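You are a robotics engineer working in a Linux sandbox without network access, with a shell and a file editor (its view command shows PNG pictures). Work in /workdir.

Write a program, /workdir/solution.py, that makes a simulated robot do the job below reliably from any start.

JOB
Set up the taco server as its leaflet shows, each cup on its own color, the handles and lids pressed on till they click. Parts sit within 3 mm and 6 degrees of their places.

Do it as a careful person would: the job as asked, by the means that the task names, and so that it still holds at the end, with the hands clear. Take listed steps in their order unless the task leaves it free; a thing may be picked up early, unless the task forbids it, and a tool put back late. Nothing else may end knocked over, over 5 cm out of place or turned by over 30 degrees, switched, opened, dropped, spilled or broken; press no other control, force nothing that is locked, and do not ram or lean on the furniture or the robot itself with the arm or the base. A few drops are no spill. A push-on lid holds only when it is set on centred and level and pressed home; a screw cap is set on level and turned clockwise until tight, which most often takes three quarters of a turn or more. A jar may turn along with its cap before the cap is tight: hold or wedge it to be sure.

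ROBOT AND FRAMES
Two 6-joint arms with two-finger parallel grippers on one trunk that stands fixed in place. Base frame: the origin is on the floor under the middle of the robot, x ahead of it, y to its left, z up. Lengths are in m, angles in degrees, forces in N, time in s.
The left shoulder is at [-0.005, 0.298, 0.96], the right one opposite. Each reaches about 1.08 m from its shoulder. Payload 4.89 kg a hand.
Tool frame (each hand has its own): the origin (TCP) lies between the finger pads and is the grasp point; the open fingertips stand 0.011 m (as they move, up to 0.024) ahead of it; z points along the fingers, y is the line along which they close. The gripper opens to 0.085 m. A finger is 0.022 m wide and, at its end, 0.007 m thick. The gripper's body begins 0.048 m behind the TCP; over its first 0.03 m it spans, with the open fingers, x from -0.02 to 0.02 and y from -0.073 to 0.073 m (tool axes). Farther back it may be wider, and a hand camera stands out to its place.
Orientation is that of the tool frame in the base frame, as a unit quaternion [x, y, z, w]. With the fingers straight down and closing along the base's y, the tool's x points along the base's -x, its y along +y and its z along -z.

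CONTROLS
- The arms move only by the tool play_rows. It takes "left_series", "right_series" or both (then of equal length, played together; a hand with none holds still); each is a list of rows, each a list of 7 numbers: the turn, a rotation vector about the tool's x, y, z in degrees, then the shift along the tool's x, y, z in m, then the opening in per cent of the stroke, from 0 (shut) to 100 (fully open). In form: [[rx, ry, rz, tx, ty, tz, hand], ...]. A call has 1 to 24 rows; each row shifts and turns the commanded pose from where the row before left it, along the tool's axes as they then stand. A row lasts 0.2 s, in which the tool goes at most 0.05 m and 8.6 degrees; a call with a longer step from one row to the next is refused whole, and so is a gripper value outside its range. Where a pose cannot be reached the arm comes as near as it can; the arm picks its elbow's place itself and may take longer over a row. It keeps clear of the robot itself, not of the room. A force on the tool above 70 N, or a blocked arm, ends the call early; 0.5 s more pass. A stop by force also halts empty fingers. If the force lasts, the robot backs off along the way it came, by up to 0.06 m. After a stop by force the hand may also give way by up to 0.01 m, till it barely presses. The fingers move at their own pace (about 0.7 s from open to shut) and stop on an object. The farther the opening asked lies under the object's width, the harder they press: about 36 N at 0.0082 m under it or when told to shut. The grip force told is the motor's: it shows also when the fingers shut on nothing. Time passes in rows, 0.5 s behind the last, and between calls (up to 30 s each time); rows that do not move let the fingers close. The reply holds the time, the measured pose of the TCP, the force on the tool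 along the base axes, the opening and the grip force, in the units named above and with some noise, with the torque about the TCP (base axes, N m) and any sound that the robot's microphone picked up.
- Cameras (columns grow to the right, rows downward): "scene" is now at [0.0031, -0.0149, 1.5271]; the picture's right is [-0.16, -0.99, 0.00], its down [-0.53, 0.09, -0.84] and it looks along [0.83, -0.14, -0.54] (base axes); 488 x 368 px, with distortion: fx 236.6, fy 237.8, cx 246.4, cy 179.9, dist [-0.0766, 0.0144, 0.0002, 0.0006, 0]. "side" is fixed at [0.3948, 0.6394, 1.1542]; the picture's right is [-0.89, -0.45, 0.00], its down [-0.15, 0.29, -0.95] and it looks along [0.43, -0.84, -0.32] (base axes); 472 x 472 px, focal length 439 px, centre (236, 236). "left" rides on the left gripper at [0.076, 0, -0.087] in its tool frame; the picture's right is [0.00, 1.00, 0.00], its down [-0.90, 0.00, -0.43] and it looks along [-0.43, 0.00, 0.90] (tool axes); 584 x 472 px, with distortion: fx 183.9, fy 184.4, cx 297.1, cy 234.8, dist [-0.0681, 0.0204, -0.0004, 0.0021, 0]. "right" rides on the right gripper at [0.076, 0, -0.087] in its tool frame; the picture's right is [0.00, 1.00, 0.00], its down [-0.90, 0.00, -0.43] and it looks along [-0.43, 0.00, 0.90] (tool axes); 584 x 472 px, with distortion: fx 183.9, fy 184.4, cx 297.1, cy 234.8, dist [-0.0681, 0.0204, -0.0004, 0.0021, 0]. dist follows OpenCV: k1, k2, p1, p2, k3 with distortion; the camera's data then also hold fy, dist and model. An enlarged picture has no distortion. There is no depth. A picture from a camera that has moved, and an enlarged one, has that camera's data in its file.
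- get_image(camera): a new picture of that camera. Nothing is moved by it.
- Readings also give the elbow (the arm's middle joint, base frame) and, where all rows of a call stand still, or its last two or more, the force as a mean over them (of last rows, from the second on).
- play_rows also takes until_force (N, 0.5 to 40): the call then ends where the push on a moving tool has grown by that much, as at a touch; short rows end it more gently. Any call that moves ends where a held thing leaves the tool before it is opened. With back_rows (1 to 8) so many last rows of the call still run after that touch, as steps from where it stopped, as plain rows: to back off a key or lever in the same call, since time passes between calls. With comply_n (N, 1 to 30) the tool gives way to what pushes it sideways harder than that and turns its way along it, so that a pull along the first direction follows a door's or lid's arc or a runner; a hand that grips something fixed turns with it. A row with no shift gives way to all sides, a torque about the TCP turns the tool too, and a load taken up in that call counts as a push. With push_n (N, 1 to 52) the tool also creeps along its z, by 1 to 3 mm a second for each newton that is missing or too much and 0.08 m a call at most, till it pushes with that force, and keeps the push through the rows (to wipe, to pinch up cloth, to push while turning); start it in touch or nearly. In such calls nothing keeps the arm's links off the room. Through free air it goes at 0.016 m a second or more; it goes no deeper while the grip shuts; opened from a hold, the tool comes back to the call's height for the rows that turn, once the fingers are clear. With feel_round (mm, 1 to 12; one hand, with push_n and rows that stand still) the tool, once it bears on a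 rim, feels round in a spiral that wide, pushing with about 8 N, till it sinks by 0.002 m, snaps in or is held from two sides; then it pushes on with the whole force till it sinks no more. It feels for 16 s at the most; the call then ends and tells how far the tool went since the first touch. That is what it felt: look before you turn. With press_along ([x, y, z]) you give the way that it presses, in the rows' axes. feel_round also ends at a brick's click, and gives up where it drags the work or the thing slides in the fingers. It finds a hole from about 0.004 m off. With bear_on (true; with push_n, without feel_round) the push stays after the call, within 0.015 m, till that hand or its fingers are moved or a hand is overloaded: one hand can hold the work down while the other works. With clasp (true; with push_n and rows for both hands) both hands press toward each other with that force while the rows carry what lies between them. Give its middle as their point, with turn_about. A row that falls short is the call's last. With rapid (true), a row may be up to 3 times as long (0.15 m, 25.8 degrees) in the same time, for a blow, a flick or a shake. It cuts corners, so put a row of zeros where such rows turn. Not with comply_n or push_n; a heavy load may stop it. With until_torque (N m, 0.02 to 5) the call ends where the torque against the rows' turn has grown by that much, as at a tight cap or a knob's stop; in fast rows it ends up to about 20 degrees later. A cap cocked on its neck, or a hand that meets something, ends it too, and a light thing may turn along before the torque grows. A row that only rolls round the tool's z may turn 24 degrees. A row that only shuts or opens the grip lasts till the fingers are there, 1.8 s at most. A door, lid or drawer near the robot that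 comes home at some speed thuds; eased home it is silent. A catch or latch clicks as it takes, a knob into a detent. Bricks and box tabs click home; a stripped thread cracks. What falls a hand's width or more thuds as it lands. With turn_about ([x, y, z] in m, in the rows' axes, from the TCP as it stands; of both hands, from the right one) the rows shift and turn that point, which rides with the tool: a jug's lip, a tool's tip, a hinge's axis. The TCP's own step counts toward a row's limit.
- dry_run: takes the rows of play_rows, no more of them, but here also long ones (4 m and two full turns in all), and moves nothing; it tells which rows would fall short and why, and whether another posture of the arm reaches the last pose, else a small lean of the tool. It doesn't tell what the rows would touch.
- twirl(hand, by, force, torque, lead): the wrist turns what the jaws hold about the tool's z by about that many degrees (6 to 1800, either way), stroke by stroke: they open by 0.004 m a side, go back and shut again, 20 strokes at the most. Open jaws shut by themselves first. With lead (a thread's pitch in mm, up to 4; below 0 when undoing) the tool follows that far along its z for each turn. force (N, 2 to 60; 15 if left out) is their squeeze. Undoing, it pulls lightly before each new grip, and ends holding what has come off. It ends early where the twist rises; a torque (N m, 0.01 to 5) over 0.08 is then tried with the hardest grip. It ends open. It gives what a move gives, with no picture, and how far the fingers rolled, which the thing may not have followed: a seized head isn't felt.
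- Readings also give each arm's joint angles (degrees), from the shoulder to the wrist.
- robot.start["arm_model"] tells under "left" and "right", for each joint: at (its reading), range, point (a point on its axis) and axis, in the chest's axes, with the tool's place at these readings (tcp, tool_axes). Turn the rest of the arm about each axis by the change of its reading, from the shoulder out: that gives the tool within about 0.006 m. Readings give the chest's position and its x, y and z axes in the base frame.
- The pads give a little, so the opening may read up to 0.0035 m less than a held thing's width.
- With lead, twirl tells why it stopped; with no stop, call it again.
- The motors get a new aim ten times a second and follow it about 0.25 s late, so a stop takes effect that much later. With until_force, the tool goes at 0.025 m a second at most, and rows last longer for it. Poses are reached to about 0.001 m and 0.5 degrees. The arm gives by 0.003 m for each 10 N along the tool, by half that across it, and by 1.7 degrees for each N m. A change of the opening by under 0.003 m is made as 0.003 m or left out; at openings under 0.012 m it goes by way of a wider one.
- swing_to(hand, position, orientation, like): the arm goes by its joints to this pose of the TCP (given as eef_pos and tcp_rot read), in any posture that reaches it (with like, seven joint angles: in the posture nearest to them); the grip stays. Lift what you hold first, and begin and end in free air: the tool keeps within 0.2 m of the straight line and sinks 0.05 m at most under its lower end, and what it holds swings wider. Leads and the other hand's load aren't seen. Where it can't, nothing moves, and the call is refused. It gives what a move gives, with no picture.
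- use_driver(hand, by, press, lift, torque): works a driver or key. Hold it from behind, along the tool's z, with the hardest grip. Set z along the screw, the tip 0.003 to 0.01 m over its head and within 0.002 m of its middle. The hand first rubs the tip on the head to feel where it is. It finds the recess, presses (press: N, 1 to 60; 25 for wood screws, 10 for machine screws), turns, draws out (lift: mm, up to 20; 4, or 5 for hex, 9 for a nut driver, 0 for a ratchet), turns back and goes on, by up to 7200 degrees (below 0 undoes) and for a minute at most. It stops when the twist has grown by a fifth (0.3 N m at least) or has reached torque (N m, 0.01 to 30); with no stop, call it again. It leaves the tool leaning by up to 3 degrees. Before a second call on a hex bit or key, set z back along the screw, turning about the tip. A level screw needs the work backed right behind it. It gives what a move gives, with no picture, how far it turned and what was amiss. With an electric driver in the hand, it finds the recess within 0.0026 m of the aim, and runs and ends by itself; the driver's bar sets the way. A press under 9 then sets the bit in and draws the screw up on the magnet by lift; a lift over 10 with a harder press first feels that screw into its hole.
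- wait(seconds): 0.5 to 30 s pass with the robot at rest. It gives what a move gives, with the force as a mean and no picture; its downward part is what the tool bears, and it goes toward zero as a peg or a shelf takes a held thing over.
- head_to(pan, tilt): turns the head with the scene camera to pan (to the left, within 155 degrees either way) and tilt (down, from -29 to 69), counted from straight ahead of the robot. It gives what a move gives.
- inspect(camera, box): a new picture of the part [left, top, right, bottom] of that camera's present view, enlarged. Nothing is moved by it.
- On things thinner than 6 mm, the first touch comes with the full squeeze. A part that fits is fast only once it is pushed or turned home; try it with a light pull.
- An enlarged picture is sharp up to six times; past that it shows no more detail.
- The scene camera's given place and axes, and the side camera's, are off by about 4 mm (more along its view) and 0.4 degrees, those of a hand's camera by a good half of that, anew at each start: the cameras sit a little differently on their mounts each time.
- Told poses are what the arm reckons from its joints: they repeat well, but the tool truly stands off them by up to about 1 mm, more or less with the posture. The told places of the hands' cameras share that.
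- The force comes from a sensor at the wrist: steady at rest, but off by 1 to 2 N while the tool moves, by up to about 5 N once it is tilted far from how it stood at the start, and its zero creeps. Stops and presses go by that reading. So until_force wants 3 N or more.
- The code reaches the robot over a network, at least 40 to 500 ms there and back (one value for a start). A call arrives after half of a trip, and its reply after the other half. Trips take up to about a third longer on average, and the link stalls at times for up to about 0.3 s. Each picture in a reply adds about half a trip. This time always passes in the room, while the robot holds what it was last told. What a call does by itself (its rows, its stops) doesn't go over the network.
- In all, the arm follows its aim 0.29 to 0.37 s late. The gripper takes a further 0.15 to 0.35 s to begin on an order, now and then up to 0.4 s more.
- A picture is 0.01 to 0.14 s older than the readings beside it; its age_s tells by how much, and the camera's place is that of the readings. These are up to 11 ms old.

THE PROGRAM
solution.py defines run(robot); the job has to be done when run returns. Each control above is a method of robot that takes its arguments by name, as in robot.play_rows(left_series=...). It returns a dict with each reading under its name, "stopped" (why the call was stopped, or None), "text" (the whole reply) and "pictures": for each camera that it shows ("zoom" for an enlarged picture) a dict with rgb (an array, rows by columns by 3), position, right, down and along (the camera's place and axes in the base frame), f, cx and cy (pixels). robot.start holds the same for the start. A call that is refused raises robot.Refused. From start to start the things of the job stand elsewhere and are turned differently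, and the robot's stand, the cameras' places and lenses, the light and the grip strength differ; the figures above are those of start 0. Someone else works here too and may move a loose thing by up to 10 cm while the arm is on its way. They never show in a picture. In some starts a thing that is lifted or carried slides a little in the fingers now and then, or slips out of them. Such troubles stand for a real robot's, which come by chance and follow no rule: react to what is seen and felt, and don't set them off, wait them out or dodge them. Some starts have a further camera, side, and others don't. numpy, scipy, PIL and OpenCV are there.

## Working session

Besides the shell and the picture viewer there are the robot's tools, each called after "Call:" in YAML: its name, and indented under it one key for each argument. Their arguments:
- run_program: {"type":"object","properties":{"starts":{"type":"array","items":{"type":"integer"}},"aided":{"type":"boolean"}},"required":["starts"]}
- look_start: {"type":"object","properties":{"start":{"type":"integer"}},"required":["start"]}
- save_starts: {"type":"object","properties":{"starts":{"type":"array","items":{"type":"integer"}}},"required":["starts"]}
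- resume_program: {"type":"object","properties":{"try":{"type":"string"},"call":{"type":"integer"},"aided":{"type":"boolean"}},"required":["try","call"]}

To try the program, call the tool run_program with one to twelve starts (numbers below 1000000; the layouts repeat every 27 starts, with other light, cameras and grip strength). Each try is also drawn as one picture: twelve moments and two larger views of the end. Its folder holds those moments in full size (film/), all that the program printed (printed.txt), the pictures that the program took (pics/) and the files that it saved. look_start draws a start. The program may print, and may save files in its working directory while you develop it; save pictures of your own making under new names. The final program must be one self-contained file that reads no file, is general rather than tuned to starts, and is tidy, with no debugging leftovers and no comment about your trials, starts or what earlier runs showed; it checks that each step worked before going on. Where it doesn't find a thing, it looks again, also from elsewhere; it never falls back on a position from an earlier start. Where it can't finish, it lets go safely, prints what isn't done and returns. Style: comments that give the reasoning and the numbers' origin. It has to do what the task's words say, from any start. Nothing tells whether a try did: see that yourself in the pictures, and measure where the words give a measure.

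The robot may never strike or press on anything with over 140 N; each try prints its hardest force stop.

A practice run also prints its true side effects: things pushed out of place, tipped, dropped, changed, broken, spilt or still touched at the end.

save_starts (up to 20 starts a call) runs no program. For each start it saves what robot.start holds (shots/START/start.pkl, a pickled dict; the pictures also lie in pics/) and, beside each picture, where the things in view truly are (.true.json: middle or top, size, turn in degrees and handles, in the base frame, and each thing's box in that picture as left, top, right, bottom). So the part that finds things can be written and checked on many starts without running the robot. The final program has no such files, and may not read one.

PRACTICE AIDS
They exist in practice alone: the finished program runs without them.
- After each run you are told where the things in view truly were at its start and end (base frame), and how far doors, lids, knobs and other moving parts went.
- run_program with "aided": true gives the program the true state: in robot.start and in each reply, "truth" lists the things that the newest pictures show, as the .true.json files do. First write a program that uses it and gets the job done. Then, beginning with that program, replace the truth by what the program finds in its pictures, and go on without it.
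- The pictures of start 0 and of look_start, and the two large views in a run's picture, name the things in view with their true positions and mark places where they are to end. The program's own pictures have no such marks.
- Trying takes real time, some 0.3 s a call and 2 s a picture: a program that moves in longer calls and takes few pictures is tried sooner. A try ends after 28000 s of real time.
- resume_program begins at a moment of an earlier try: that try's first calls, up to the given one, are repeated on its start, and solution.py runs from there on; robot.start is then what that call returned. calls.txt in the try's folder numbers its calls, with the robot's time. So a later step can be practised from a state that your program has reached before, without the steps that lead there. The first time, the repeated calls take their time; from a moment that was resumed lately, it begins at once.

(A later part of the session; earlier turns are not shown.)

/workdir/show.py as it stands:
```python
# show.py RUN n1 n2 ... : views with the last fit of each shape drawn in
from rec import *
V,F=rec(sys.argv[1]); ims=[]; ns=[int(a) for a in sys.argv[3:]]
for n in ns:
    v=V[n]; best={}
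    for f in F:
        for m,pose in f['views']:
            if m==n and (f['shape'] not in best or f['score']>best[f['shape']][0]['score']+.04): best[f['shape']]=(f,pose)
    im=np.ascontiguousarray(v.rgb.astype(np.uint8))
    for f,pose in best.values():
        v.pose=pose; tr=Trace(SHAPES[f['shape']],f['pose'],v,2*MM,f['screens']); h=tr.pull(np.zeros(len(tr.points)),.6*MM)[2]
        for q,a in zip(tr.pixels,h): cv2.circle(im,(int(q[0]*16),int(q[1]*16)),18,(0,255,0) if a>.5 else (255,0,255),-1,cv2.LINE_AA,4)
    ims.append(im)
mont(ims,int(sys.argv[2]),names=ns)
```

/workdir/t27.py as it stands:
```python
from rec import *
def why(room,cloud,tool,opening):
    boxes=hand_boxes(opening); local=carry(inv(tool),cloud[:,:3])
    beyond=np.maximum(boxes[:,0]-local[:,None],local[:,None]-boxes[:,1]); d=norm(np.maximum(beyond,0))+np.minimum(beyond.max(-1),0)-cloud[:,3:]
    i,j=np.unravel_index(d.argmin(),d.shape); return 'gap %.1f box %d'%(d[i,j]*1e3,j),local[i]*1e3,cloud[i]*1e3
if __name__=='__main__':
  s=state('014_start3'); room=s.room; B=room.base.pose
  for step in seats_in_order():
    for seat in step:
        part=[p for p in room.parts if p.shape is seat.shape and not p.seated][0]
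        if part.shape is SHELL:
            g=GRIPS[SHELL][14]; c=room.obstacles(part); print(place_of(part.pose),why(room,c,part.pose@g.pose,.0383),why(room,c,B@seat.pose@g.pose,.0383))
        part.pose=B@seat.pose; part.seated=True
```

```bash
cd /workdir && cat src/j_hand.py src/k_job.py src/z_run.py dev_log.py dev_job.py
```

```text
# --------------------------------------------------------------------------
# Taking, placing and pressing one part
# --------------------------------------------------------------------------

class Handling:
    """One arm at work on one part."""

    HOVER = 12 * MM  # the gap under a held part while it is measured over its place
    TOUCH, GENTLE = 6, 3.5  # newtons; the force sensor errs by up to 2 N

    def __init__(self, survey, arm, part):
        self.survey, self.room, self.arm, self.part = survey, survey.room, arm, part
        self.origin = part.pose  # where the part was taken

    def look(self, twins=(np.eye(4),)):
        """Measure the resting part from where the hand is now."""
        part = self.part
        view = self.arm.camera.view(part.surround(0.015))
        lean = 3 if part.shape in (HANDLE, SPOON, SHELL) else 0
        fits = [best_fit(part.shape, part.pose @ twin, [view], (3 * MM, 3 * MM, 0, lean, lean, 3),
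                         (1 * MM, 1 * MM, 0.4 * MM, 0.3, 0.3, 0.5), self.room.screens(but=part))
                for twin in twins]
        fit = max(fits, key=lambda fit: fit.score)
        if fit.score < 0.3:
            self.survey.mirages.append(part)
            raise Lost(f'the {part.shape.name} is not where it was')
        part.pose = fit.pose

    def hover(self):
        self.room.travel(self.arm, self.room.lookout(self.arm, self.part.middle, 0.22))

    def look_from_the_side(self):
        """Tell which end of a divider has the hole: from above it does not show."""
        arm, part = self.arm, self.part
        across = swing(part.pose, X)
        across *= np.sign(across @ (part.middle - arm.root))
        self.room.travel(arm, self.room.lookout(arm, part.middle, 0.2, unit(0.8 * across - Z)))
        self.look(part.shape.twins)

    def take(self, grip):
        arm, part, room = self.arm, self.part, self.room
        arm.opening = min(grip.width + 16 * MM, STROKE)
        room.travel(arm, part.pose @ grip.pose @ shift(-STAND_OFF * Z))
        self.look()
        tool, planner = part.pose @ grip.pose, Planner(room, part)
        opening, cost = planner.opening(tool, grip.width)
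        if not np.isfinite(cost + planner.strain(arm, tool, LIFT * Z)):
            raise Setback(f'the {part.shape.name} needs another grip')
        arm.opening = opening
        arm.move(tool @ shift(-STAND_OFF * Z), settle=3)
        if arm.move(tool, until_force=10):
            arm.move(tool @ shift(-STAND_OFF * Z))
            raise Lost(f'the fingers met something on their way to the {part.shape.name}')
        arm.held, arm.hold, arm.held_width = part, inv(arm.pose) @ part.pose, grip.width
        arm.jaws(max(grip.width - part.shape.squeeze, 0))
        if part.shape.brittle and not arm.is_holding:
            arm.jaws(grip.width + 4 * MM)  # the jaws make no small steps
            arm.jaws(grip.width - 1.3 * part.shape.squeeze)
        # The pads give by up to 3.5 mm.
        if not arm.is_holding or abs(arm.width - grip.width) > 3.5 * MM:
            self.let_go()
            raise Setback(f'the jaws missed the {part.shape.name}')
        self.origin = part.pose
        if arm.nudge(LIFT * Z, 8 * MM) or not arm.is_holding:
            raise Setback(f'the {part.shape.name} did not come along')

    def sight(self, mouth):
        """Measure the base round a point on it, and how the part sits in the hand."""
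        arm, part, room = self.arm, self.part, self.room
        part.pose = arm.pose @ arm.hold
        views = self.survey.views_on_base(arm, np.vstack(
            [part.surround(0.01), mouth + lattice((-0.08, 0.08), (-0.08, 0.08), (0, 0.04))]))
        pads = arm.pose @ shift((tip_ahead(arm.width) - 6 * MM) * Z)
        # A part slides and turns in the plane of the pads; only a round bar can also roll in them.
        roll = 2 if part.shape is HANDLE else 0
        fit = best_fit(part.shape, part.pose, views, (4 * MM, 0.7 * MM, 4 * MM, roll, 6, roll),
                       (0.6 * MM, 0.6 * MM, 0.6 * MM, 0.2, 0.5, 0.2), room.screens(but=part), pads)
        if fit.score < 0.25 or not arm.is_holding:
            raise Setback(f'the {part.shape.name} is not seen in the hand')
        part.pose, arm.hold = fit.pose, inv(arm.pose) @ fit.pose

    def sink(self, tool, inward, near_enough):
        """Go along inward to a tool pose, feeling for the way if need be. Gives what is left to go."""
        arm, brittle = self.arm, self.part.shape.brittle
        gentle = brittle or inward[2] > -0.5  # a level push of 6 N slides the base
        arm.move(shift((not brittle) * 0.5 * MM * inward) @ tool, 3 * MM,
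                 until_force=self.GENTLE if gentle else self.TOUCH)
        if place_of(tool - arm.pose) @ inward > near_enough and arm.is_holding and not gentle:
            arm.push(inward, 14, feel_round=3)
        return place_of(tool - arm.pose) @ inward

    def insert(self, seat, goal):
        """Bring the held part to its goal in the seat, by sight first and then by touch."""
        arm, base = self.arm, self.room.base
        goal, way = inv(base.pose) @ goal, seat.depth - seat.short

        def tool(out):
            return base.pose @ shift(out * seat.outward) @ goal @ inv(arm.hold)

        self.room.travel(arm, tool(way + self.HOVER))
        # Each new try aims a little to another side.
        asides = iter(np.r_[[0 * Z], circle(0 * Z, 1.5 * MM, 4, seat.outward)[::-1]])
        for _ in range(6):
            self.sight(carry(base.pose, place_of(seat.pose) * (1, 1, 0)))
            off = six_of(inv(arm.pose) @ tool(way + self.HOVER))
            if norm(off[:3]) < 5 * MM and norm(off[3:]) < 4:
                aside = shift(swing(base.pose, next(asides)))
                arm.move(aside @ tool(way + 5 * MM))
                left = self.sink(aside @ tool(0), -swing(base.pose, seat.outward),
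                                 3 * MM if seat.snap else 1.5 * MM)
                print('   to go %.1f' % (left * 1e3), file=self.room.rig.robot.log)  # DEV
                if left < max(2.5 * MM, seat.snap):
                    return
            arm.move(tool(way + self.HOVER))
        raise Setback(f'the {self.part.shape.name} does not go into its place')

    def lay_down(self, goal):
        """Set the held part on the table, or back into its holder."""
        tool = goal @ inv(self.arm.hold)
        self.room.travel(self.arm, shift(LIFT * Z) @ tool)
        self.sink(tool, -Z, 4 * MM)

    def let_go(self):
        arm, part = self.arm, self.part
        part.pose = arm.pose @ arm.hold
        opening, _ = Planner(self.room, part).opening(arm.pose, arm.held_width)
        arm.jaws(max(opening or 12 * MM, arm.width + 3 * MM))
        arm.held = None
        arm.move(arm.pose @ shift(-STAND_OFF * Z), 0.01)

    def empty(self):
        """Free the hand after a setback. Tells whether the part had slipped out of it."""
        arm = self.arm
        arm.follow([], 4)  # jaws that lost their part take a moment to shut
        slipped = not arm.is_holding
        if not slipped:
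            try:
                self.lay_down(self.origin)
            except Setback:
                arm.nudge((self.room.height - arm.pose[2, 3]) * Z, 5 * MM, until_force=self.GENTLE)
        self.let_go()
        return slipped

    def poise(self, tip, yaws):
        """Bring the shut fingertips to a point, pointing down and turned by one of the yaws."""
        arm, room = self.arm, self.room
        turns = turn(Z, heading(swing(room.base.pose, X)) + np.array(yaws))
        tools = shift(tip + tip_ahead(0) * Z) @ turns @ DOWN
        _, roll, strain = arm.posture(tools)
        arm.opening = 0.0
        room.travel(arm, tools[np.argmin(np.where(room.allows(arm, tools), strain + abs(roll), np.inf))])

    def press(self, forces):
        """Press on the part's top with shut fingers, ever harder, till it clicks."""
        arm, part = self.arm, self.part
        self.poise(carry(part.pose, part.shape.bounds[1] * Z) + 8 * MM * Z, (0, 90, 180, 270))
        arm.nudge(-20 * MM * Z, 3 * MM, until_force=self.TOUCH)
        for force in forces:
            if not self.room.rig.clicked:
                arm.push(-Z, force, 1.6)
        arm.nudge(0.07 * Z)  # up to 25 mm of this only take the strain off the arm

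    def shove(self, seat):
        """Push the tie rod home by its knob."""
        arm, base = self.arm, self.room.base
        behind = np.array([ROD_KNOB * MM + PAD_HALF_WIDTH, 0, -7 * MM])
        outward = swing(base.pose, seat.outward)
        end = carry(base.pose @ seat.pose, behind)
        way = place_of(self.part.pose - base.pose @ seat.pose) @ outward + 8 * MM
        self.poise(end + way * outward, (0, 180))
        arm.nudge(-(way + 3 * MM) * outward, 3 * MM, until_force=self.GENTLE)
        self.part.pose = shift(max((place_of(arm.pose) - end) @ outward, 0) * outward) @ base.pose @ seat.pose
        arm.nudge(5 * MM * outward)
        arm.nudge(STAND_OFF * Z)


# --------------------------------------------------------------------------
# The job
# --------------------------------------------------------------------------

class Job:
    ATTEMPTS = 8  # at each place
    PRESSES = (15, 25, 35, 45, 52)  # newtons; a push fit takes up to 45
    TOLERANCE = (2.5 * MM, 5)       # a little inside the 3 mm and 6 degrees asked for

    def __init__(self, robot):
        self.rig = Rig(robot)
        self.room = Room(self.rig)
        self.survey = Survey(self.room)
        self.steps = seats_in_order()
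        self.hand = None  # the handling that is under way
        self.failed_grips = []

    def handle(self, part, arm=None):
        """Put an arm to work on a part, with the other arm out of its way."""
        arm = arm or self.rig.arms[0]
        self.survey.park(self.rig.other(arm))
        if not arm.camera.trued:
            self.survey.true_up(arm.camera)
        self.hand = Handling(self.survey, arm, part)
        return self.hand

    def choose(self, seat, parts):
        """One of the parts, and its transfer to the seat or, failing that, to a handier place."""
        base = self.room.base.pose
        goal = base @ shift(seat.short * seat.outward) @ seat.pose
        outward = swing(base, seat.outward) * (seat.depth - seat.short + Handling.HOVER)
        planners = [Planner(self.room, part, self.failed_grips) for part in parts]
        plans = [(each.part, each.direct(each.part.pose, goal, outward)) for each in planners]
        plans = [plan for plan in plans if plan[1]]
        if plans:  # the most awkward part goes first, while there is most room on the base
            return max(plans, key=lambda plan: plan[1].cost)
        for planner in planners:
            transfer = planner.staged(goal, outward)
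            if transfer:
                return planner.part, transfer
        self.survey.mirages += parts
        raise Lost(f'no {seat.shape.name} is in sight and in reach')

    def bring(self, seat):
        """Fetch a part and put it into the seat."""
        room = self.room
        parts = [part for part in room.parts if part.shape is seat.shape and not part.seated]
        part, transfer = self.choose(seat, [part for part in parts if room.is_on_base(part.middle)] or parts)
        if part.shape is DIVIDER:
            self.handle(part).look_from_the_side()
            part, transfer = self.choose(seat, [part])
        for _ in range(3):
            hand = self.handle(part, transfer.arm)
            self.failed_grips.append(transfer.grip)  # until it has proved itself
            hand.take(transfer.grip)
            if room.is_on_base(place_of(transfer.goal)):
                self.rig.clicked = False
                hand.insert(seat, transfer.goal)
                part.seated, seat.part = True, part
            else:
                hand.lay_down(transfer.goal)
            hand.let_go()
            self.failed_grips.pop()
            if part.seated:
                return
            part, transfer = self.choose(seat, [part])
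        raise Setback(f'no grip serves for the {part.shape.name}')

    def is_home(self, seat, views):
        """Measure a seat's part in some views, and compare with its place."""
        part = seat.part
        fit = best_fit(part.shape, part.pose, views, (3 * MM, 3 * MM, 3 * MM, 2, 2, 2),
                       (1 * MM, 1 * MM, 0.7 * MM, 0.5, 0.5, 0.5), self.room.screens(but=part))
        if fit.seen > 15:
            if fit.score < 0.25:
                raise Lost(f'the {part.shape.name} is not in its place')
            part.pose = fit.pose
        print('   misfit', part.shape.name, '%.4f %.1f' % seat.misfit(self.room.base), file=self.rig.robot.log)  # DEV
        return np.less(seat.misfit(self.room.base), self.TOLERANCE).all()

    def check(self, seat):
        """Is the part at its place, as seen from where the hand is now?"""
        return self.is_home(seat, self.survey.views_on_base(self.hand.arm, seat.part.surround(0.05)))

    def finish(self, seat):
        """Bring a part that has entered its seat all the way home."""
        shape, hand = seat.shape, self.hand
        home = self.check(seat)
        if seat.snap:
            if not self.rig.clicked:
                hand.press(self.PRESSES)
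            home = seat.clicked = self.rig.clicked
        elif not home and shape is ROD:
            hand.shove(seat)
            home = self.check(seat)
        elif not home and shape in (DIVIDER, SPOON):
            hand.press(self.PRESSES[:1])
            home = self.check(seat)
        if not home:
            raise Setback(f'the {shape.name} does not sit right')

    def install(self, seat, may_lift):
        """Fill a seat, trying anew after each setback."""
        for attempt in range(self.ATTEMPTS):
            try:
                if self.survey.stale:
                    self.survey.take_stock((0, 0.03, -0.03)[attempt % 3])
                if seat.part:
                    self.handle(seat.part).hover()
                else:
                    self.bring(seat)
                return self.finish(seat)
            except Setback as setback:
                print(f'Trying again: {setback}.')
                self.survey.stale |= isinstance(setback, Lost)
                self.free_hand()
                # What is still in its seat gets a second look before it is taken out again.
                if seat.part and may_lift and seat.doubted:
                    self.survey.dropped.add(seat.shape)
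                    seat.part.seated, seat.part = False, None
                seat.doubted = bool(seat.part)
        raise Setback(f'the {seat.shape.name} could not be put in')

    def free_hand(self):
        if self.hand and self.hand.arm.held and self.hand.empty():
            self.survey.dropped.add(self.hand.part.shape)
            self.survey.stale = True

    def review(self, seats):
        """The seats whose parts have been moved off their places by later work."""
        room, arm = self.room, self.handle(self.room.base).arm
        room.travel(arm, room.lookout(arm, room.base.middle, 0.28))
        off = []
        try:
            views = self.survey.views_on_base(arm, room.base.surround(0.04))
        except Lost:
            self.survey.stale = True
            return seats
        for seat in seats:
            try:
                if not seat.clicked and not self.is_home(seat, views):
                    off.append(seat)
            except Lost:
                off.append(seat)
        return off

    def assemble(self):
        self.survey.begin()
        filled = []
        for step in self.steps:
            for seat in step:
                self.install(seat, seat.shape is not ROD)
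                seat.done = True
            # A lid hides its cup's rim.
            filled = [seat for seat in filled if seat.shape not in CUPS.values()] + step
            for seat in self.review(filled):
                seat.done = False
                self.install(seat, seat in step and seat.shape is not ROD)
                seat.done = True

    def withdraw(self):
        self.free_hand()
        for arm in self.rig.arms:
            self.survey.park(arm)


def run(robot):
    job = Job(robot)
    for work in (job.assemble, job.withdraw):
        try:
            work()
        except (Setback, robot.Refused) as setback:
            print(f'Stopped: {setback}.')
    missing = [seat.shape.name for step in job.steps for seat in step if not seat.done]
    print('Not done: ' + ', '.join(missing) if missing else 'The taco server is set up.')
# ---- development only: record views and fits, and save the state for resuming
import pickle, io, time, sys as _sys
SHAPES={s.name:s for s in [BASE,DIVIDER,ROD,HANDLE,LID,SPOON,SHELL,BOARD,LEAFLET,*CUPS.values()]}
class Counted:
    def __init__(s,robot,n=0): s._r=robot; s.n=n; s.start=robot.start; s.Refused=robot.Refused; s.log=open('log.txt','w')
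    def __getattr__(s,name):
        def call(**k):
            s.n+=1; r=getattr(s._r,name)(**k)
            if name=='play_rows':
                side='right' if 'right_series' in k else 'left'; rows=k[side+'_series']
                print(s.n,side[0],len(rows),'%.1f'%rows[-1][6],{a:b for a,b in k.items() if 'series' not in a} or '',r[side+'_eef_pos'],'F',r[side+'_wrist_force'],'w',r[side+'_width'],r[side+'_gripper_force'],r.get('heard') or '',r.get('stopped') or '',r.get(side+'_mean force') if 'push_n' in k else '',file=s.log,flush=True)
            if 'truth' in r and r['truth']: s.truth=r['truth']
            return r
        return call
class _P(pickle.Pickler):
    def persistent_id(s,o):
        if isinstance(o,Shape): return ('shape',o.name)
        if isinstance(o,Counted): return ('robot',0)
        if isinstance(o,type) and globals().get(o.__name__) is o: return ('class',o.__name__)
def dump(obj,name):
    with open(name,'wb') as f: _P(f).dump(obj)
def undump(name,robot=None):
    u=pickle.Unpickler(open(name,'rb'))
    u.persistent_load=lambda p: SHAPES[p[1]] if p[0]=='shape' else robot if p[0]=='robot' else globals()[p[1]]
    return u.load()
VIEWS=[]; FITS=[]
def record(robot):
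    view0,fit0=Camera.view,Fit.__init__
    def view(s,points):
        v=view0(s,points); v.n=robot.n; v.cam=s.name; v.tool=s.carrier; v.rgb8=v.rgb.astype(np.uint8)
        VIEWS.append(dict(n=v.n,cam=v.cam,tool=v.tool,rgb=v.rgb8,f=v.f,cx=v.centre[0]+.5,cy=v.centre[1]+.5,pose=v.pose,screens=v.screens,truth=getattr(robot,'truth',None))); return v
    def fit(s,shape,pose,views,slack,axes=None,reach=3*MM,screens=(),expected=None):
        fit0(s,shape,pose,views,slack,axes,reach,screens,expected)
        f=_sys._getframe(1)
        while f.f_code.co_name[0]=='<': f=f.f_back
        if f.f_code.co_name!='find':
            FITS.append(dict(n=robot.n,by=f.f_code.co_name+'<'+f.f_back.f_code.co_name,shape=shape.name,start=pose,pose=s.pose,score=s.score,views=[(v.n,v.pose) for v in views],slack=slack,axes=axes,reach=reach,screens=list(screens),expected=expected))
            print('   fit',shape.name,FITS[-1]['by'],'%.2f'%s.score,[len(h) for h in s.hits],(six_of(inv(pose if expected is None else expected)@s.pose)*[1e3,1e3,1e3,1,1,1]).round(1),file=robot.log,flush=True)
    Camera.view,Fit.__init__=view,fit
    np.set_printoptions(precision=3,suppress=True,linewidth=200)
def keep():
    pickle.dump(dict(views=VIEWS,fits=FITS),open('rec.pkl','wb'))

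import traceback
exec_run=None
def run(robot):
    robot=Counted(robot); record(robot)
    import builtins
    def pr(*a,**k):
        if 'file' in k: builtins.print(*a,**k)
        else: builtins.print(robot.n,' '.join(map(str,a)).replace('Trying again: ','').replace('the right arm did not get there: ','').replace('; the commanded pose is now the measured one','')); dump(job,'job%d.pkl'%robot.n); builtins.print('!!',*a,file=robot.log)
    globals()['print']=pr
    inst=Job.install
    def install(job,seat,*a):
        if seat.part: pr('review flags',seat.shape.name)
        print('==',seat.shape.name,robot.n,file=robot.log); return inst(job,seat,*a)
    Job.install=install
    br=Job.bring
    def bring(job,seat):
        dump(job,'job%d.pkl'%robot.n); return br(job,seat)
    Job.bring=bring
    job=Job(robot)
    try:
        for work in (job.assemble, job.withdraw):
            try: work()
            except Setback as setback: pr('Stopped:',setback)
        pr([seat.shape.name for step in job.steps for seat in step if not seat.done][:1] or 'ALL DONE')
    except Exception: pr(traceback.format_exc()[-700:])
    finally: keep()
```

```bash
cd /workdir && cat lg.sh && bash lg.sh 023_start1 375 425 200
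```

```text
# lg.sh RUN from to
awk -v a=$2 -v b=$3 '/^[0-9]/{n=$1} /^==/{n=$NF+1} n>=a && n<=b' runs/$1/log.txt | sed "s/{'until_force': \([0-9]*\)}/u\1/; s/best_fit<//; s/'press_along': \[[^]]*\],\?//; s/the force on the tool changed.*/force/; s/ (right hand)//; s/; the commanded pose is now the measured one//; s/  */ /g; s/0\.\([0-9]\)/.\1/g" | cut -c1-${4:-200}
375 r 2 .0 [.8032, -.438, .8589] F [.1, .3, .3] w .0041 25.5 
376 r 8 .0 u6 [.8027, -.438, .8385] F [.1, .1, -.6] w .0041 25.8 
 to go -.2
377 r 1 19.2 [.8027, -.438, .8387] F [.3, .3, .0] w .0159 .2 
378 r 7 19.2 [.803, -.4382, .8887] F [-.2, .7, -.8] w .0159 .0 
 fit base views_on_base .82 [49] [-.1 -0. -.1 0. -0. -0. ]
 fit base views_on_base .82 [49] [-.1 -0. -.1 0. -0. -0. ]
 fit base align<views_on_base .71 [173] [ .5 -.4 -.2 -0. -0. 0. ]
 fit spoon is_home .72 [42, 46] [ 0. .3 -.2 .4 0. 0. ]
 fit spoon is_home .77 [42, 46] [ .1 .8 -.5 .9 0. .3]
 misfit spoon .0004 .5
381 r 17 19.2 [.7933, -.3162, .9418] F [.4, -.4, .1] w .0159 .0 
 fit base views_on_base .70 [194] [ .2 -.7 0. 0. -0. 0. ]
 fit base views_on_base .70 [194] [ .2 -.8 -0. 0. -0. 0. ]
 fit base align<views_on_base .69 [259] [ .3 -.1 0. 0. 0. -0. ]
 fit divider is_home .83 [78, 98] [ .2 0. -0. -0. -.1 -0. ]
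 fit divider is_home .83 [74, 95] [ .4 0. -0. -0. -.5 -0. ]
 misfit divider .0003 .4
 fit divider is_home .83 [79, 98] [ 0. 0. -0. 0. 0. 0.]
 fit divider is_home .83 [79, 98] [ 0. 0. -.1 0. 0. 0. ]
 misfit divider .0003 .3
 fit divider is_home .74 [86, 99] [ 0. -0. 0. -0. 0. 0.]
 fit divider is_home .74 [86, 99] [-0. -0. .1 -0. 0. 0. ]
 misfit divider .0002 .2
 fit divider is_home .78 [89, 98] [ 0. -.1 -0. -0. -.1 0. ]
 fit divider is_home .78 [89, 98] [ .1 -.1 -.1 -.1 -.2 0. ]
 misfit divider .0003 .1
 fit tie rod is_home .52 [56, 55] [ 0. 0. -0. -0. -0. -0.]
 fit tie rod is_home .52 [56, 55] [ 0. 0. -.1 -0. -.1 -.1]
 misfit tie rod .0011 .1
 fit spoon is_home .87 [36, 47] [-.1 0. 0. .1 0. 0. ]
 fit spoon is_home .87 [36, 47] [-.2 .3 .1 .3 .1 0. ]
 misfit spoon .0007 .5
 fit spoon is_home .77 [41, 48] [-.2 .1 -.1 .1 -0. -0. ]
 fit spoon is_home .77 [41, 48] [ .1 .9 -.2 1. -.3 -0. ]
 misfit spoon .0005 .6
 fit spoon is_home .68 [45, 46] [-.1 -0. -.1 0. 0. -0. ]
 fit spoon is_home .67 [45, 46] [-.1 -.1 -.6 -.3 .2 -.3]
 misfit spoon .0006 .5
== shell 383
384 r 19 59.0 [.8821, .0844, .8542] F [-.4, -1.1, .2] w .05 .1 
 fit shell look .76 [64] [ .5 -0. -.2 0. -0. -.3]
 fit shell look .77 [62] [ .4 .6 -.2 .6 -0. -.4]
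386 r 4 54.3 [.8821, .0844, .8544] F [-.9, -.7, .1] w .0459 .1 
387 r 4 54.3 u10 [.9067, .0804, .8108] F [-.6, -1.0, .3] w .0459 .1 
388 r 1 39.1 [.9067, .0805, .811] F [-.7, -.7, .4] w .034 3.4 
389 r 5 39.1 [.9066, .0806, .8354] F [.0, -.6, -.3] w .034 3.4 
390 r 16 39.1 [.7361, -.2252, .8721] F [-.5, -1.0, .3] w .034 2.7 
 fit base views_on_base .65 [101] [ .2 -.5 -0. 0. 0. -0. ]
 fit base views_on_base .66 [100] [ .2 -.5 -0. 0. 0. -.1]
 fit base align<views_on_base .67 [145] [ .1 .3 .4 -0. -0. 0. ]
 fit shell sight .57 [50, 25] [-.2 -.2 -.1 -.1 -0. -0. ]
 fit shell sight .65 [50, 26] [-.2 -.6 -2.4 -.4 -0. -0. ]
393 r 2 39.1 [.7351, -.2247, .8655] F [-.3, -1.4, .0] w .034 2.9 
394 r 13 39.1 {'until_force': 3.5} [.7366, -.225, .8313] F [-.7, -.8, .2] w .034 2.5 
 to go .8
395 r 1 54.3 [.7366, -.225, .8313] F [-.7, -.7, -.1] w .0459 .0 
396 r 7 54.3 [.7118, -.224, .8754] F [.2, -1.4, -.1] w .0459 .1 
 fit base views_on_base .66 [186] [-.3 0. 0. -0. 0. 0. ]
 fit base views_on_base .66 [186] [-.3 0. 0. -0. 0. 0. ]
 fit base align<views_on_base .67 [124] [ .4 .3 .4 -0. -0. 0. ]
 fit shell is_home .66 [64, 41] [ .3 .1 -.1 -.1 0. .1]
 fit shell is_home .69 [65, 45] [ .8 .4 -.5 -.8 -.6 .6]
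 misfit shell .0007 .3
== shell 398
399 r 13 59.0 [.9001, -.0544, .8674] F [.0, .5, -.8] w .05 .2 
 fit shell look .67 [82] [ .6 .1 -.2 0. 0. -.2]
 fit shell look .69 [84] [ .1 -0. -.2 -.1 .5 -.7]
401 r 4 49.6 [.9001, -.0545, .8674] F [.0, .4, -.3] w .0421 .1 
402 r 4 49.6 u10 [.9069, -.0525, .8174] F [-.5, .5, -.2] w .0421 .0 
403 r 1 39.1 [.9069, -.0527, .8174] F [-.7, .1, -.3] w .034 2.1 
404 r 5 39.1 [.9062, -.0528, .8427] F [.2, -.5, -.7] w .034 2.7 
405 r 15 39.1 [.7396, -.312, .8702] F [.5, -.7, -.1] w .034 2.6 
 fit base views_on_base .72 [67] [ .1 .1 .1 0. -0. -0. ]
 fit base views_on_base .71 [67] [ .1 .1 .1 0. -0. -0. ]
 fit base align<views_on_base .70 [220] [ .1 .1 .1 -0. -0. 0. ]
 fit shell sight .63 [62, 62] [ .4 -.1 -.3 -.1 0. -0. ]
 fit shell sight .68 [65, 63] [ .3 -.6 -1.3 -1. 0. -0. ]
408 r 2 39.1 [.7394, -.3123, .8633] F [.5, -.6, .5] w .034 2.4 
409 r 13 39.1 {'until_force': 3.5} [.7395, -.3121, .8291] F [-1.1, -.2, 2.7] w .034 2.5 
 to go -.0
410 r 1 54.3 [.7396, -.3123, .828] F [-.2, .6, .5] w .0459 .1 
411 r 6 54.3 [.7325, -.3114, .8768] F [-.4, .0, -.4] w .0459 .0 
 fit base views_on_base .79 [140] [ .2 0. -.1 -0. -0. 0. ]
 fit base views_on_base .79 [140] [ .2 0. -.1 -0. -0. 0. ]
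 fit base align<views_on_base .72 [231] [ 0. .1 .1 -0. -0. 0. ]
 fit shell is_home .65 [83, 86] [-.8 -.1 -.1 -.1 -.3 -.2]
 fit shell is_home .67 [84, 86] [-.6 -.3 -.4 -.4 -.7 -.4]
 misfit shell .0005 .4
== shell 413
414 r 13 59.0 [.8953, -.1087, .8714] F [.2, -.1, -.4] w .05 .1 
 fit shell look .68 [76] [ .2 -.4 -.1 0. -.1 -.1]
 fit shell look .69 [76] [ .3 -.7 -.2 -.1 -.3 -.3]
416 r 4 54.3 [.8962, -.1091, .8714] F [.2, .3, -.1] w .0456 .1 
417 r 4 54.3 u10 [.9094, -.1072, .823] F [-.2, -.5, -.1] w .0456 .0 
418 r 1 39.1 [.9094, -.1073, .8231] F [-.4, -.6, -.4] w .0332 .0 crash 
419 r 1 44.9 [.9094, -.1073, .8231] F [-.1, -.4, -.3] w .0383 .2 
420 r 1 38.8 [.9094, -.1073, .8231] F [.0, -.5, -.3] w .0332 .1 
421 r 1 54.3 [.9094, -.1073, .8231] F [-.3, -.7, -.6] w .0464 .1 
422 r 7 54.3 [.8955, -.1087, .8711] F [-.2, .2, -.2] w .0464 .0 
!! Trying again: the jaws missed the shell.
423 r 7 59.0 [.8887, -.1091, .8698] F [.0, -.3, .2] w .0505 .1 
 fit shell look .26 [70] [-.3 .5 -0. 0. -0. -0. ]
 fit shell look .26 [71] [ 1.3 1.3 -0. .2 .8 -.4]
!! Trying again: the shell is not where it was.
425 r 24 59.0 [.3187, -.499, .9998] F [.6, .4, -.5] w .0505 .1 
```

```bash
cd /workdir && cat rec.py t31.py t29.py dry.sh; cat mock.py | head -120; ls runs/023_start1 | tr '\n' ' '
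```

```text
import pickle,glob,sys
exec(open('/workdir/lib.py').read()); exec(open('/workdir/viz.py').read()); exec(open('/workdir/dev_log.py').read())
from mont import mont
np.set_printoptions(precision=2,suppress=True,linewidth=200)
def rec(run):
    D=pickle.load(open(f'/workdir/runs/{run}/rec.pkl','rb')); V={}
    for d in D['views']:
        v=View(d,d['pose'],d['screens']); v.n,v.cam,v.tool,v.truth=d['n'],d['cam'],d['tool'],d['truth']; V[v.n]=v
    return V,D['fits']
def state(run,name='survey.pkl',robot=None):
    s=undump(f'/workdir/runs/{run}/{name}',robot)
    for p in s.room.parts: p.skin=skin(p.shape)
    if not hasattr(s.room,'low'): s.room.low=s.room.top&False
    for a in s.rig.arms: a.aim=getattr(a,'aim',a.pose)
    return s
def mm(six): return (six*[1e3,1e3,1e3,1,1,1]).round(1)
from rec import *
np.set_printoptions(precision=3); job=state(sys.argv[1],sys.argv[2]); room=job.room
for p in room.parts: print(p.shape.name,p.middle.round(3),'%.0f'%heading(swing(p.pose,X)),'tilt %.0f'%angle_between(swing(p.pose,Z),Z),p.seated)
from t27 import *
s=state(*sys.argv[1].split(":")); room=s.room; sh=SHAPES[sys.argv[2]]
part=max([p for p in room.parts if p.shape is sh and not p.seated],key=lambda p:p.middle[0]); P=Planner(room,part)
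print(part.pose)
for arm in room.rig.arms:
  G=GRIPS[sh]; T=part.pose@np.array([g.pose for g in G]); st=P.strain(arm,T,LIFT*Z)
  for g,t,x in zip(G,T,st):
    if np.isfinite(x): print(arm.side,'w%.0f'%(g.width*1e3),'tilt %.0f'%angle_between(t[:3,2],-Z),'camup' if t[2,0]>0 else 'camdn','%.0f'%x,P.opening(t,g.width)[1],*why(room,P.cloud,t,g.width+.003))
(timeout 500 python3 -u dry.py 010_start0 013_start{1,2,7} 014_start3 >o1.txt 2>&1 & timeout 500 python3 -u dry.py 013_start{9,11,13,17} 014_start6 >o2.txt 2>&1; wait); cat o1.txt o2.txt
from data import *
class Mock:
    Refused=ValueError
    def __init__(s,n=0):
        s.start=pickle.load(open(f'/workdir/shots/{n}/start.pkl','rb')); s.r={k:v for k,v in s.start.items() if k!='pictures'}; s.rows=0
    def play_rows(s,**k):
        for side in ('left','right'):
            if side+'_series' in k:
                P=shift(s.r[side+'_eef_pos']); P[:3,:3]=Rotation.from_quat(s.r[side+'_tcp_rot']).as_matrix()
                for r in k[side+'_series']:
                    assert norm(r[:3])<=8.6 and norm(r[3:6])<=.05
                    P=P@motion(np.r_[r[3:6],r[:3]]); s.r[side+'_width']=r[6]/100*STROKE; s.rows+=1
                s.r[side+'_eef_pos']=P[:3,3]; s.r[side+'_tcp_rot']=Rotation.from_matrix(P[:3,:3]).as_quat()
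        return dict(s.r,stopped=None)
calls.txt film film.png job116.pkl job142.pkl job163.pkl job188.pkl job203.pkl job218.pkl job237.pkl job257.pkl job277.pkl job299.pkl job305.pkl job334.pkl job350.pkl job365.pkl job383.pkl job398.pkl job413.pkl job422.pkl job424.pkl job43.pkl job452.pkl job454.pkl job482.pkl job484.pkl job511.pkl job513.pkl job541.pkl job543.pkl job571.pkl job573.pkl job600.pkl job609.pkl job61.pkl job611.pkl job78.pkl job95.pkl log.txt pics printed.txt rec.pkl solution.py 
```

```bash
cd /workdir; for f in runs/*/log.txt; do awk -v f=$f '/^== /{s=$2} s=="shell" && /^[0-9]+ [rl] 1 3[0-9]\.[0-9] /{print f, prev, "->", $0} /^[0-9]/{prev=$4}' $f; done | sed 's/runs\///; s/\/log.txt//' | cut -c1-160
```

```text
021_start3 49.6 -> 325 r 1 39.1  [0.9144, -0.0867, 0.8157] F [1.0, -0.2, 0.0] w 0.0341 2.5   
021_start6 54.3 -> 324 r 1 39.1  [0.8924, -0.0934, 0.8159] F [0.2, 0.5, 0.5] w 0.034 2.7   
023_start1 54.3 -> 388 r 1 39.1  [0.9067, 0.0805, 0.811] F [-0.7, -0.7, 0.4] w 0.034 3.4   
023_start1 49.6 -> 403 r 1 39.1  [0.9069, -0.0527, 0.8174] F [-0.7, 0.1, -0.3] w 0.034 2.1   
023_start1 54.3 -> 418 r 1 39.1  [0.9094, -0.1073, 0.8231] F [-0.4, -0.6, -0.4] w 0.0332 0.0 crash  
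023_start1 44.9 -> 420 r 1 38.8  [0.9094, -0.1073, 0.8231] F [0.0, -0.5, -0.3] w 0.0332 0.1   
023_start1 54.3 -> 605 r 1 39.1  [0.9066, -0.1067, 0.8151] F [0.3, -0.8, 0.3] w 0.0332 0.1   
023_start1 44.9 -> 607 r 1 38.8  [0.9066, -0.1067, 0.8151] F [0.2, -1.0, 0.4] w 0.0332 0.0   
023_start11 54.3 -> 429 l 1 39.1  [0.9724, 0.0153, 0.826] F [-1.9, 2.8, -1.2] w 0.0332 0.0   
023_start11 44.9 -> 431 l 1 38.8  [0.973, 0.0154, 0.8262] F [-1.8, 2.5, -1.3] w 0.0332 0.1   
023_start11 54.3 -> 440 l 1 39.1  [0.9709, 0.0169, 0.8094] F [-1.6, 2.4, -0.5] w 0.034 1.3   
023_start11 49.6 -> 460 r 1 39.1  [0.8813, -0.0966, 0.8142] F [0.7, -0.3, 0.3] w 0.034 2.3   
023_start11 54.3 -> 475 r 1 39.1  [0.8889, -0.15, 0.8193] F [0.4, -0.1, 1.2] w 0.0344 1.4   
023_start5 49.6 -> 448 r 1 39.1  [0.9194, 0.0366, 0.8154] F [0.3, -0.5, -1.1] w 0.034 3.1   
023_start5 49.6 -> 463 r 1 39.1  [0.9194, -0.0177, 0.8167] F [0.5, 0.2, -0.3] w 0.0344 1.4   
023_start7 49.6 -> 406 r 1 39.1  [0.8799, -0.0643, 0.817] F [-0.4, -1.1, 1.0] w 0.034 3.0   
023_start7 54.3 -> 421 r 1 39.1  [0.7199, 0.057, 0.808] F [-0.1, -0.3, 0.2] w 0.034 1.3   
023_start7 54.3 -> 436 r 1 39.1  [0.8777, -0.1182, 0.8211] F [-0.5, -0.7, 0.1] w 0.0344 3.5   
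```

```bash
cd /workdir && ls runs | tr '\n' ' '; grep -l -i "crash" runs/*/printed.txt; for r in $(grep -l -i "crash" runs/00*/printed.txt); do echo $r; wc -l $r; done
```

```text
002_start1 003_start1 004_start4 005_start4 006_start4 007_start4 008_start31 009_start31 009_start58 009_start85 010_start0 011_start0 013_start1 013_start11 013_start13 013_start17 013_start2 013_start7 013_start9 014_start3 014_start6 015_start3 016_start3 017_start3 018_start6 020_start6 021_start3 021_start6 022_start1 022_start13 022_start2 022_start4 022_start9 023_start0 023_start1 023_start11 023_start5 023_start7 runs/005_start4/printed.txt
runs/006_start4/printed.txt
runs/005_start4/printed.txt
101 runs/005_start4/printed.txt
runs/006_start4/printed.txt
57 runs/006_start4/printed.txt
```

```bash
cd /workdir && python3 show.py 023_start1 2 415 424 2>&1 | tail -3
```

```text
(no output)
```

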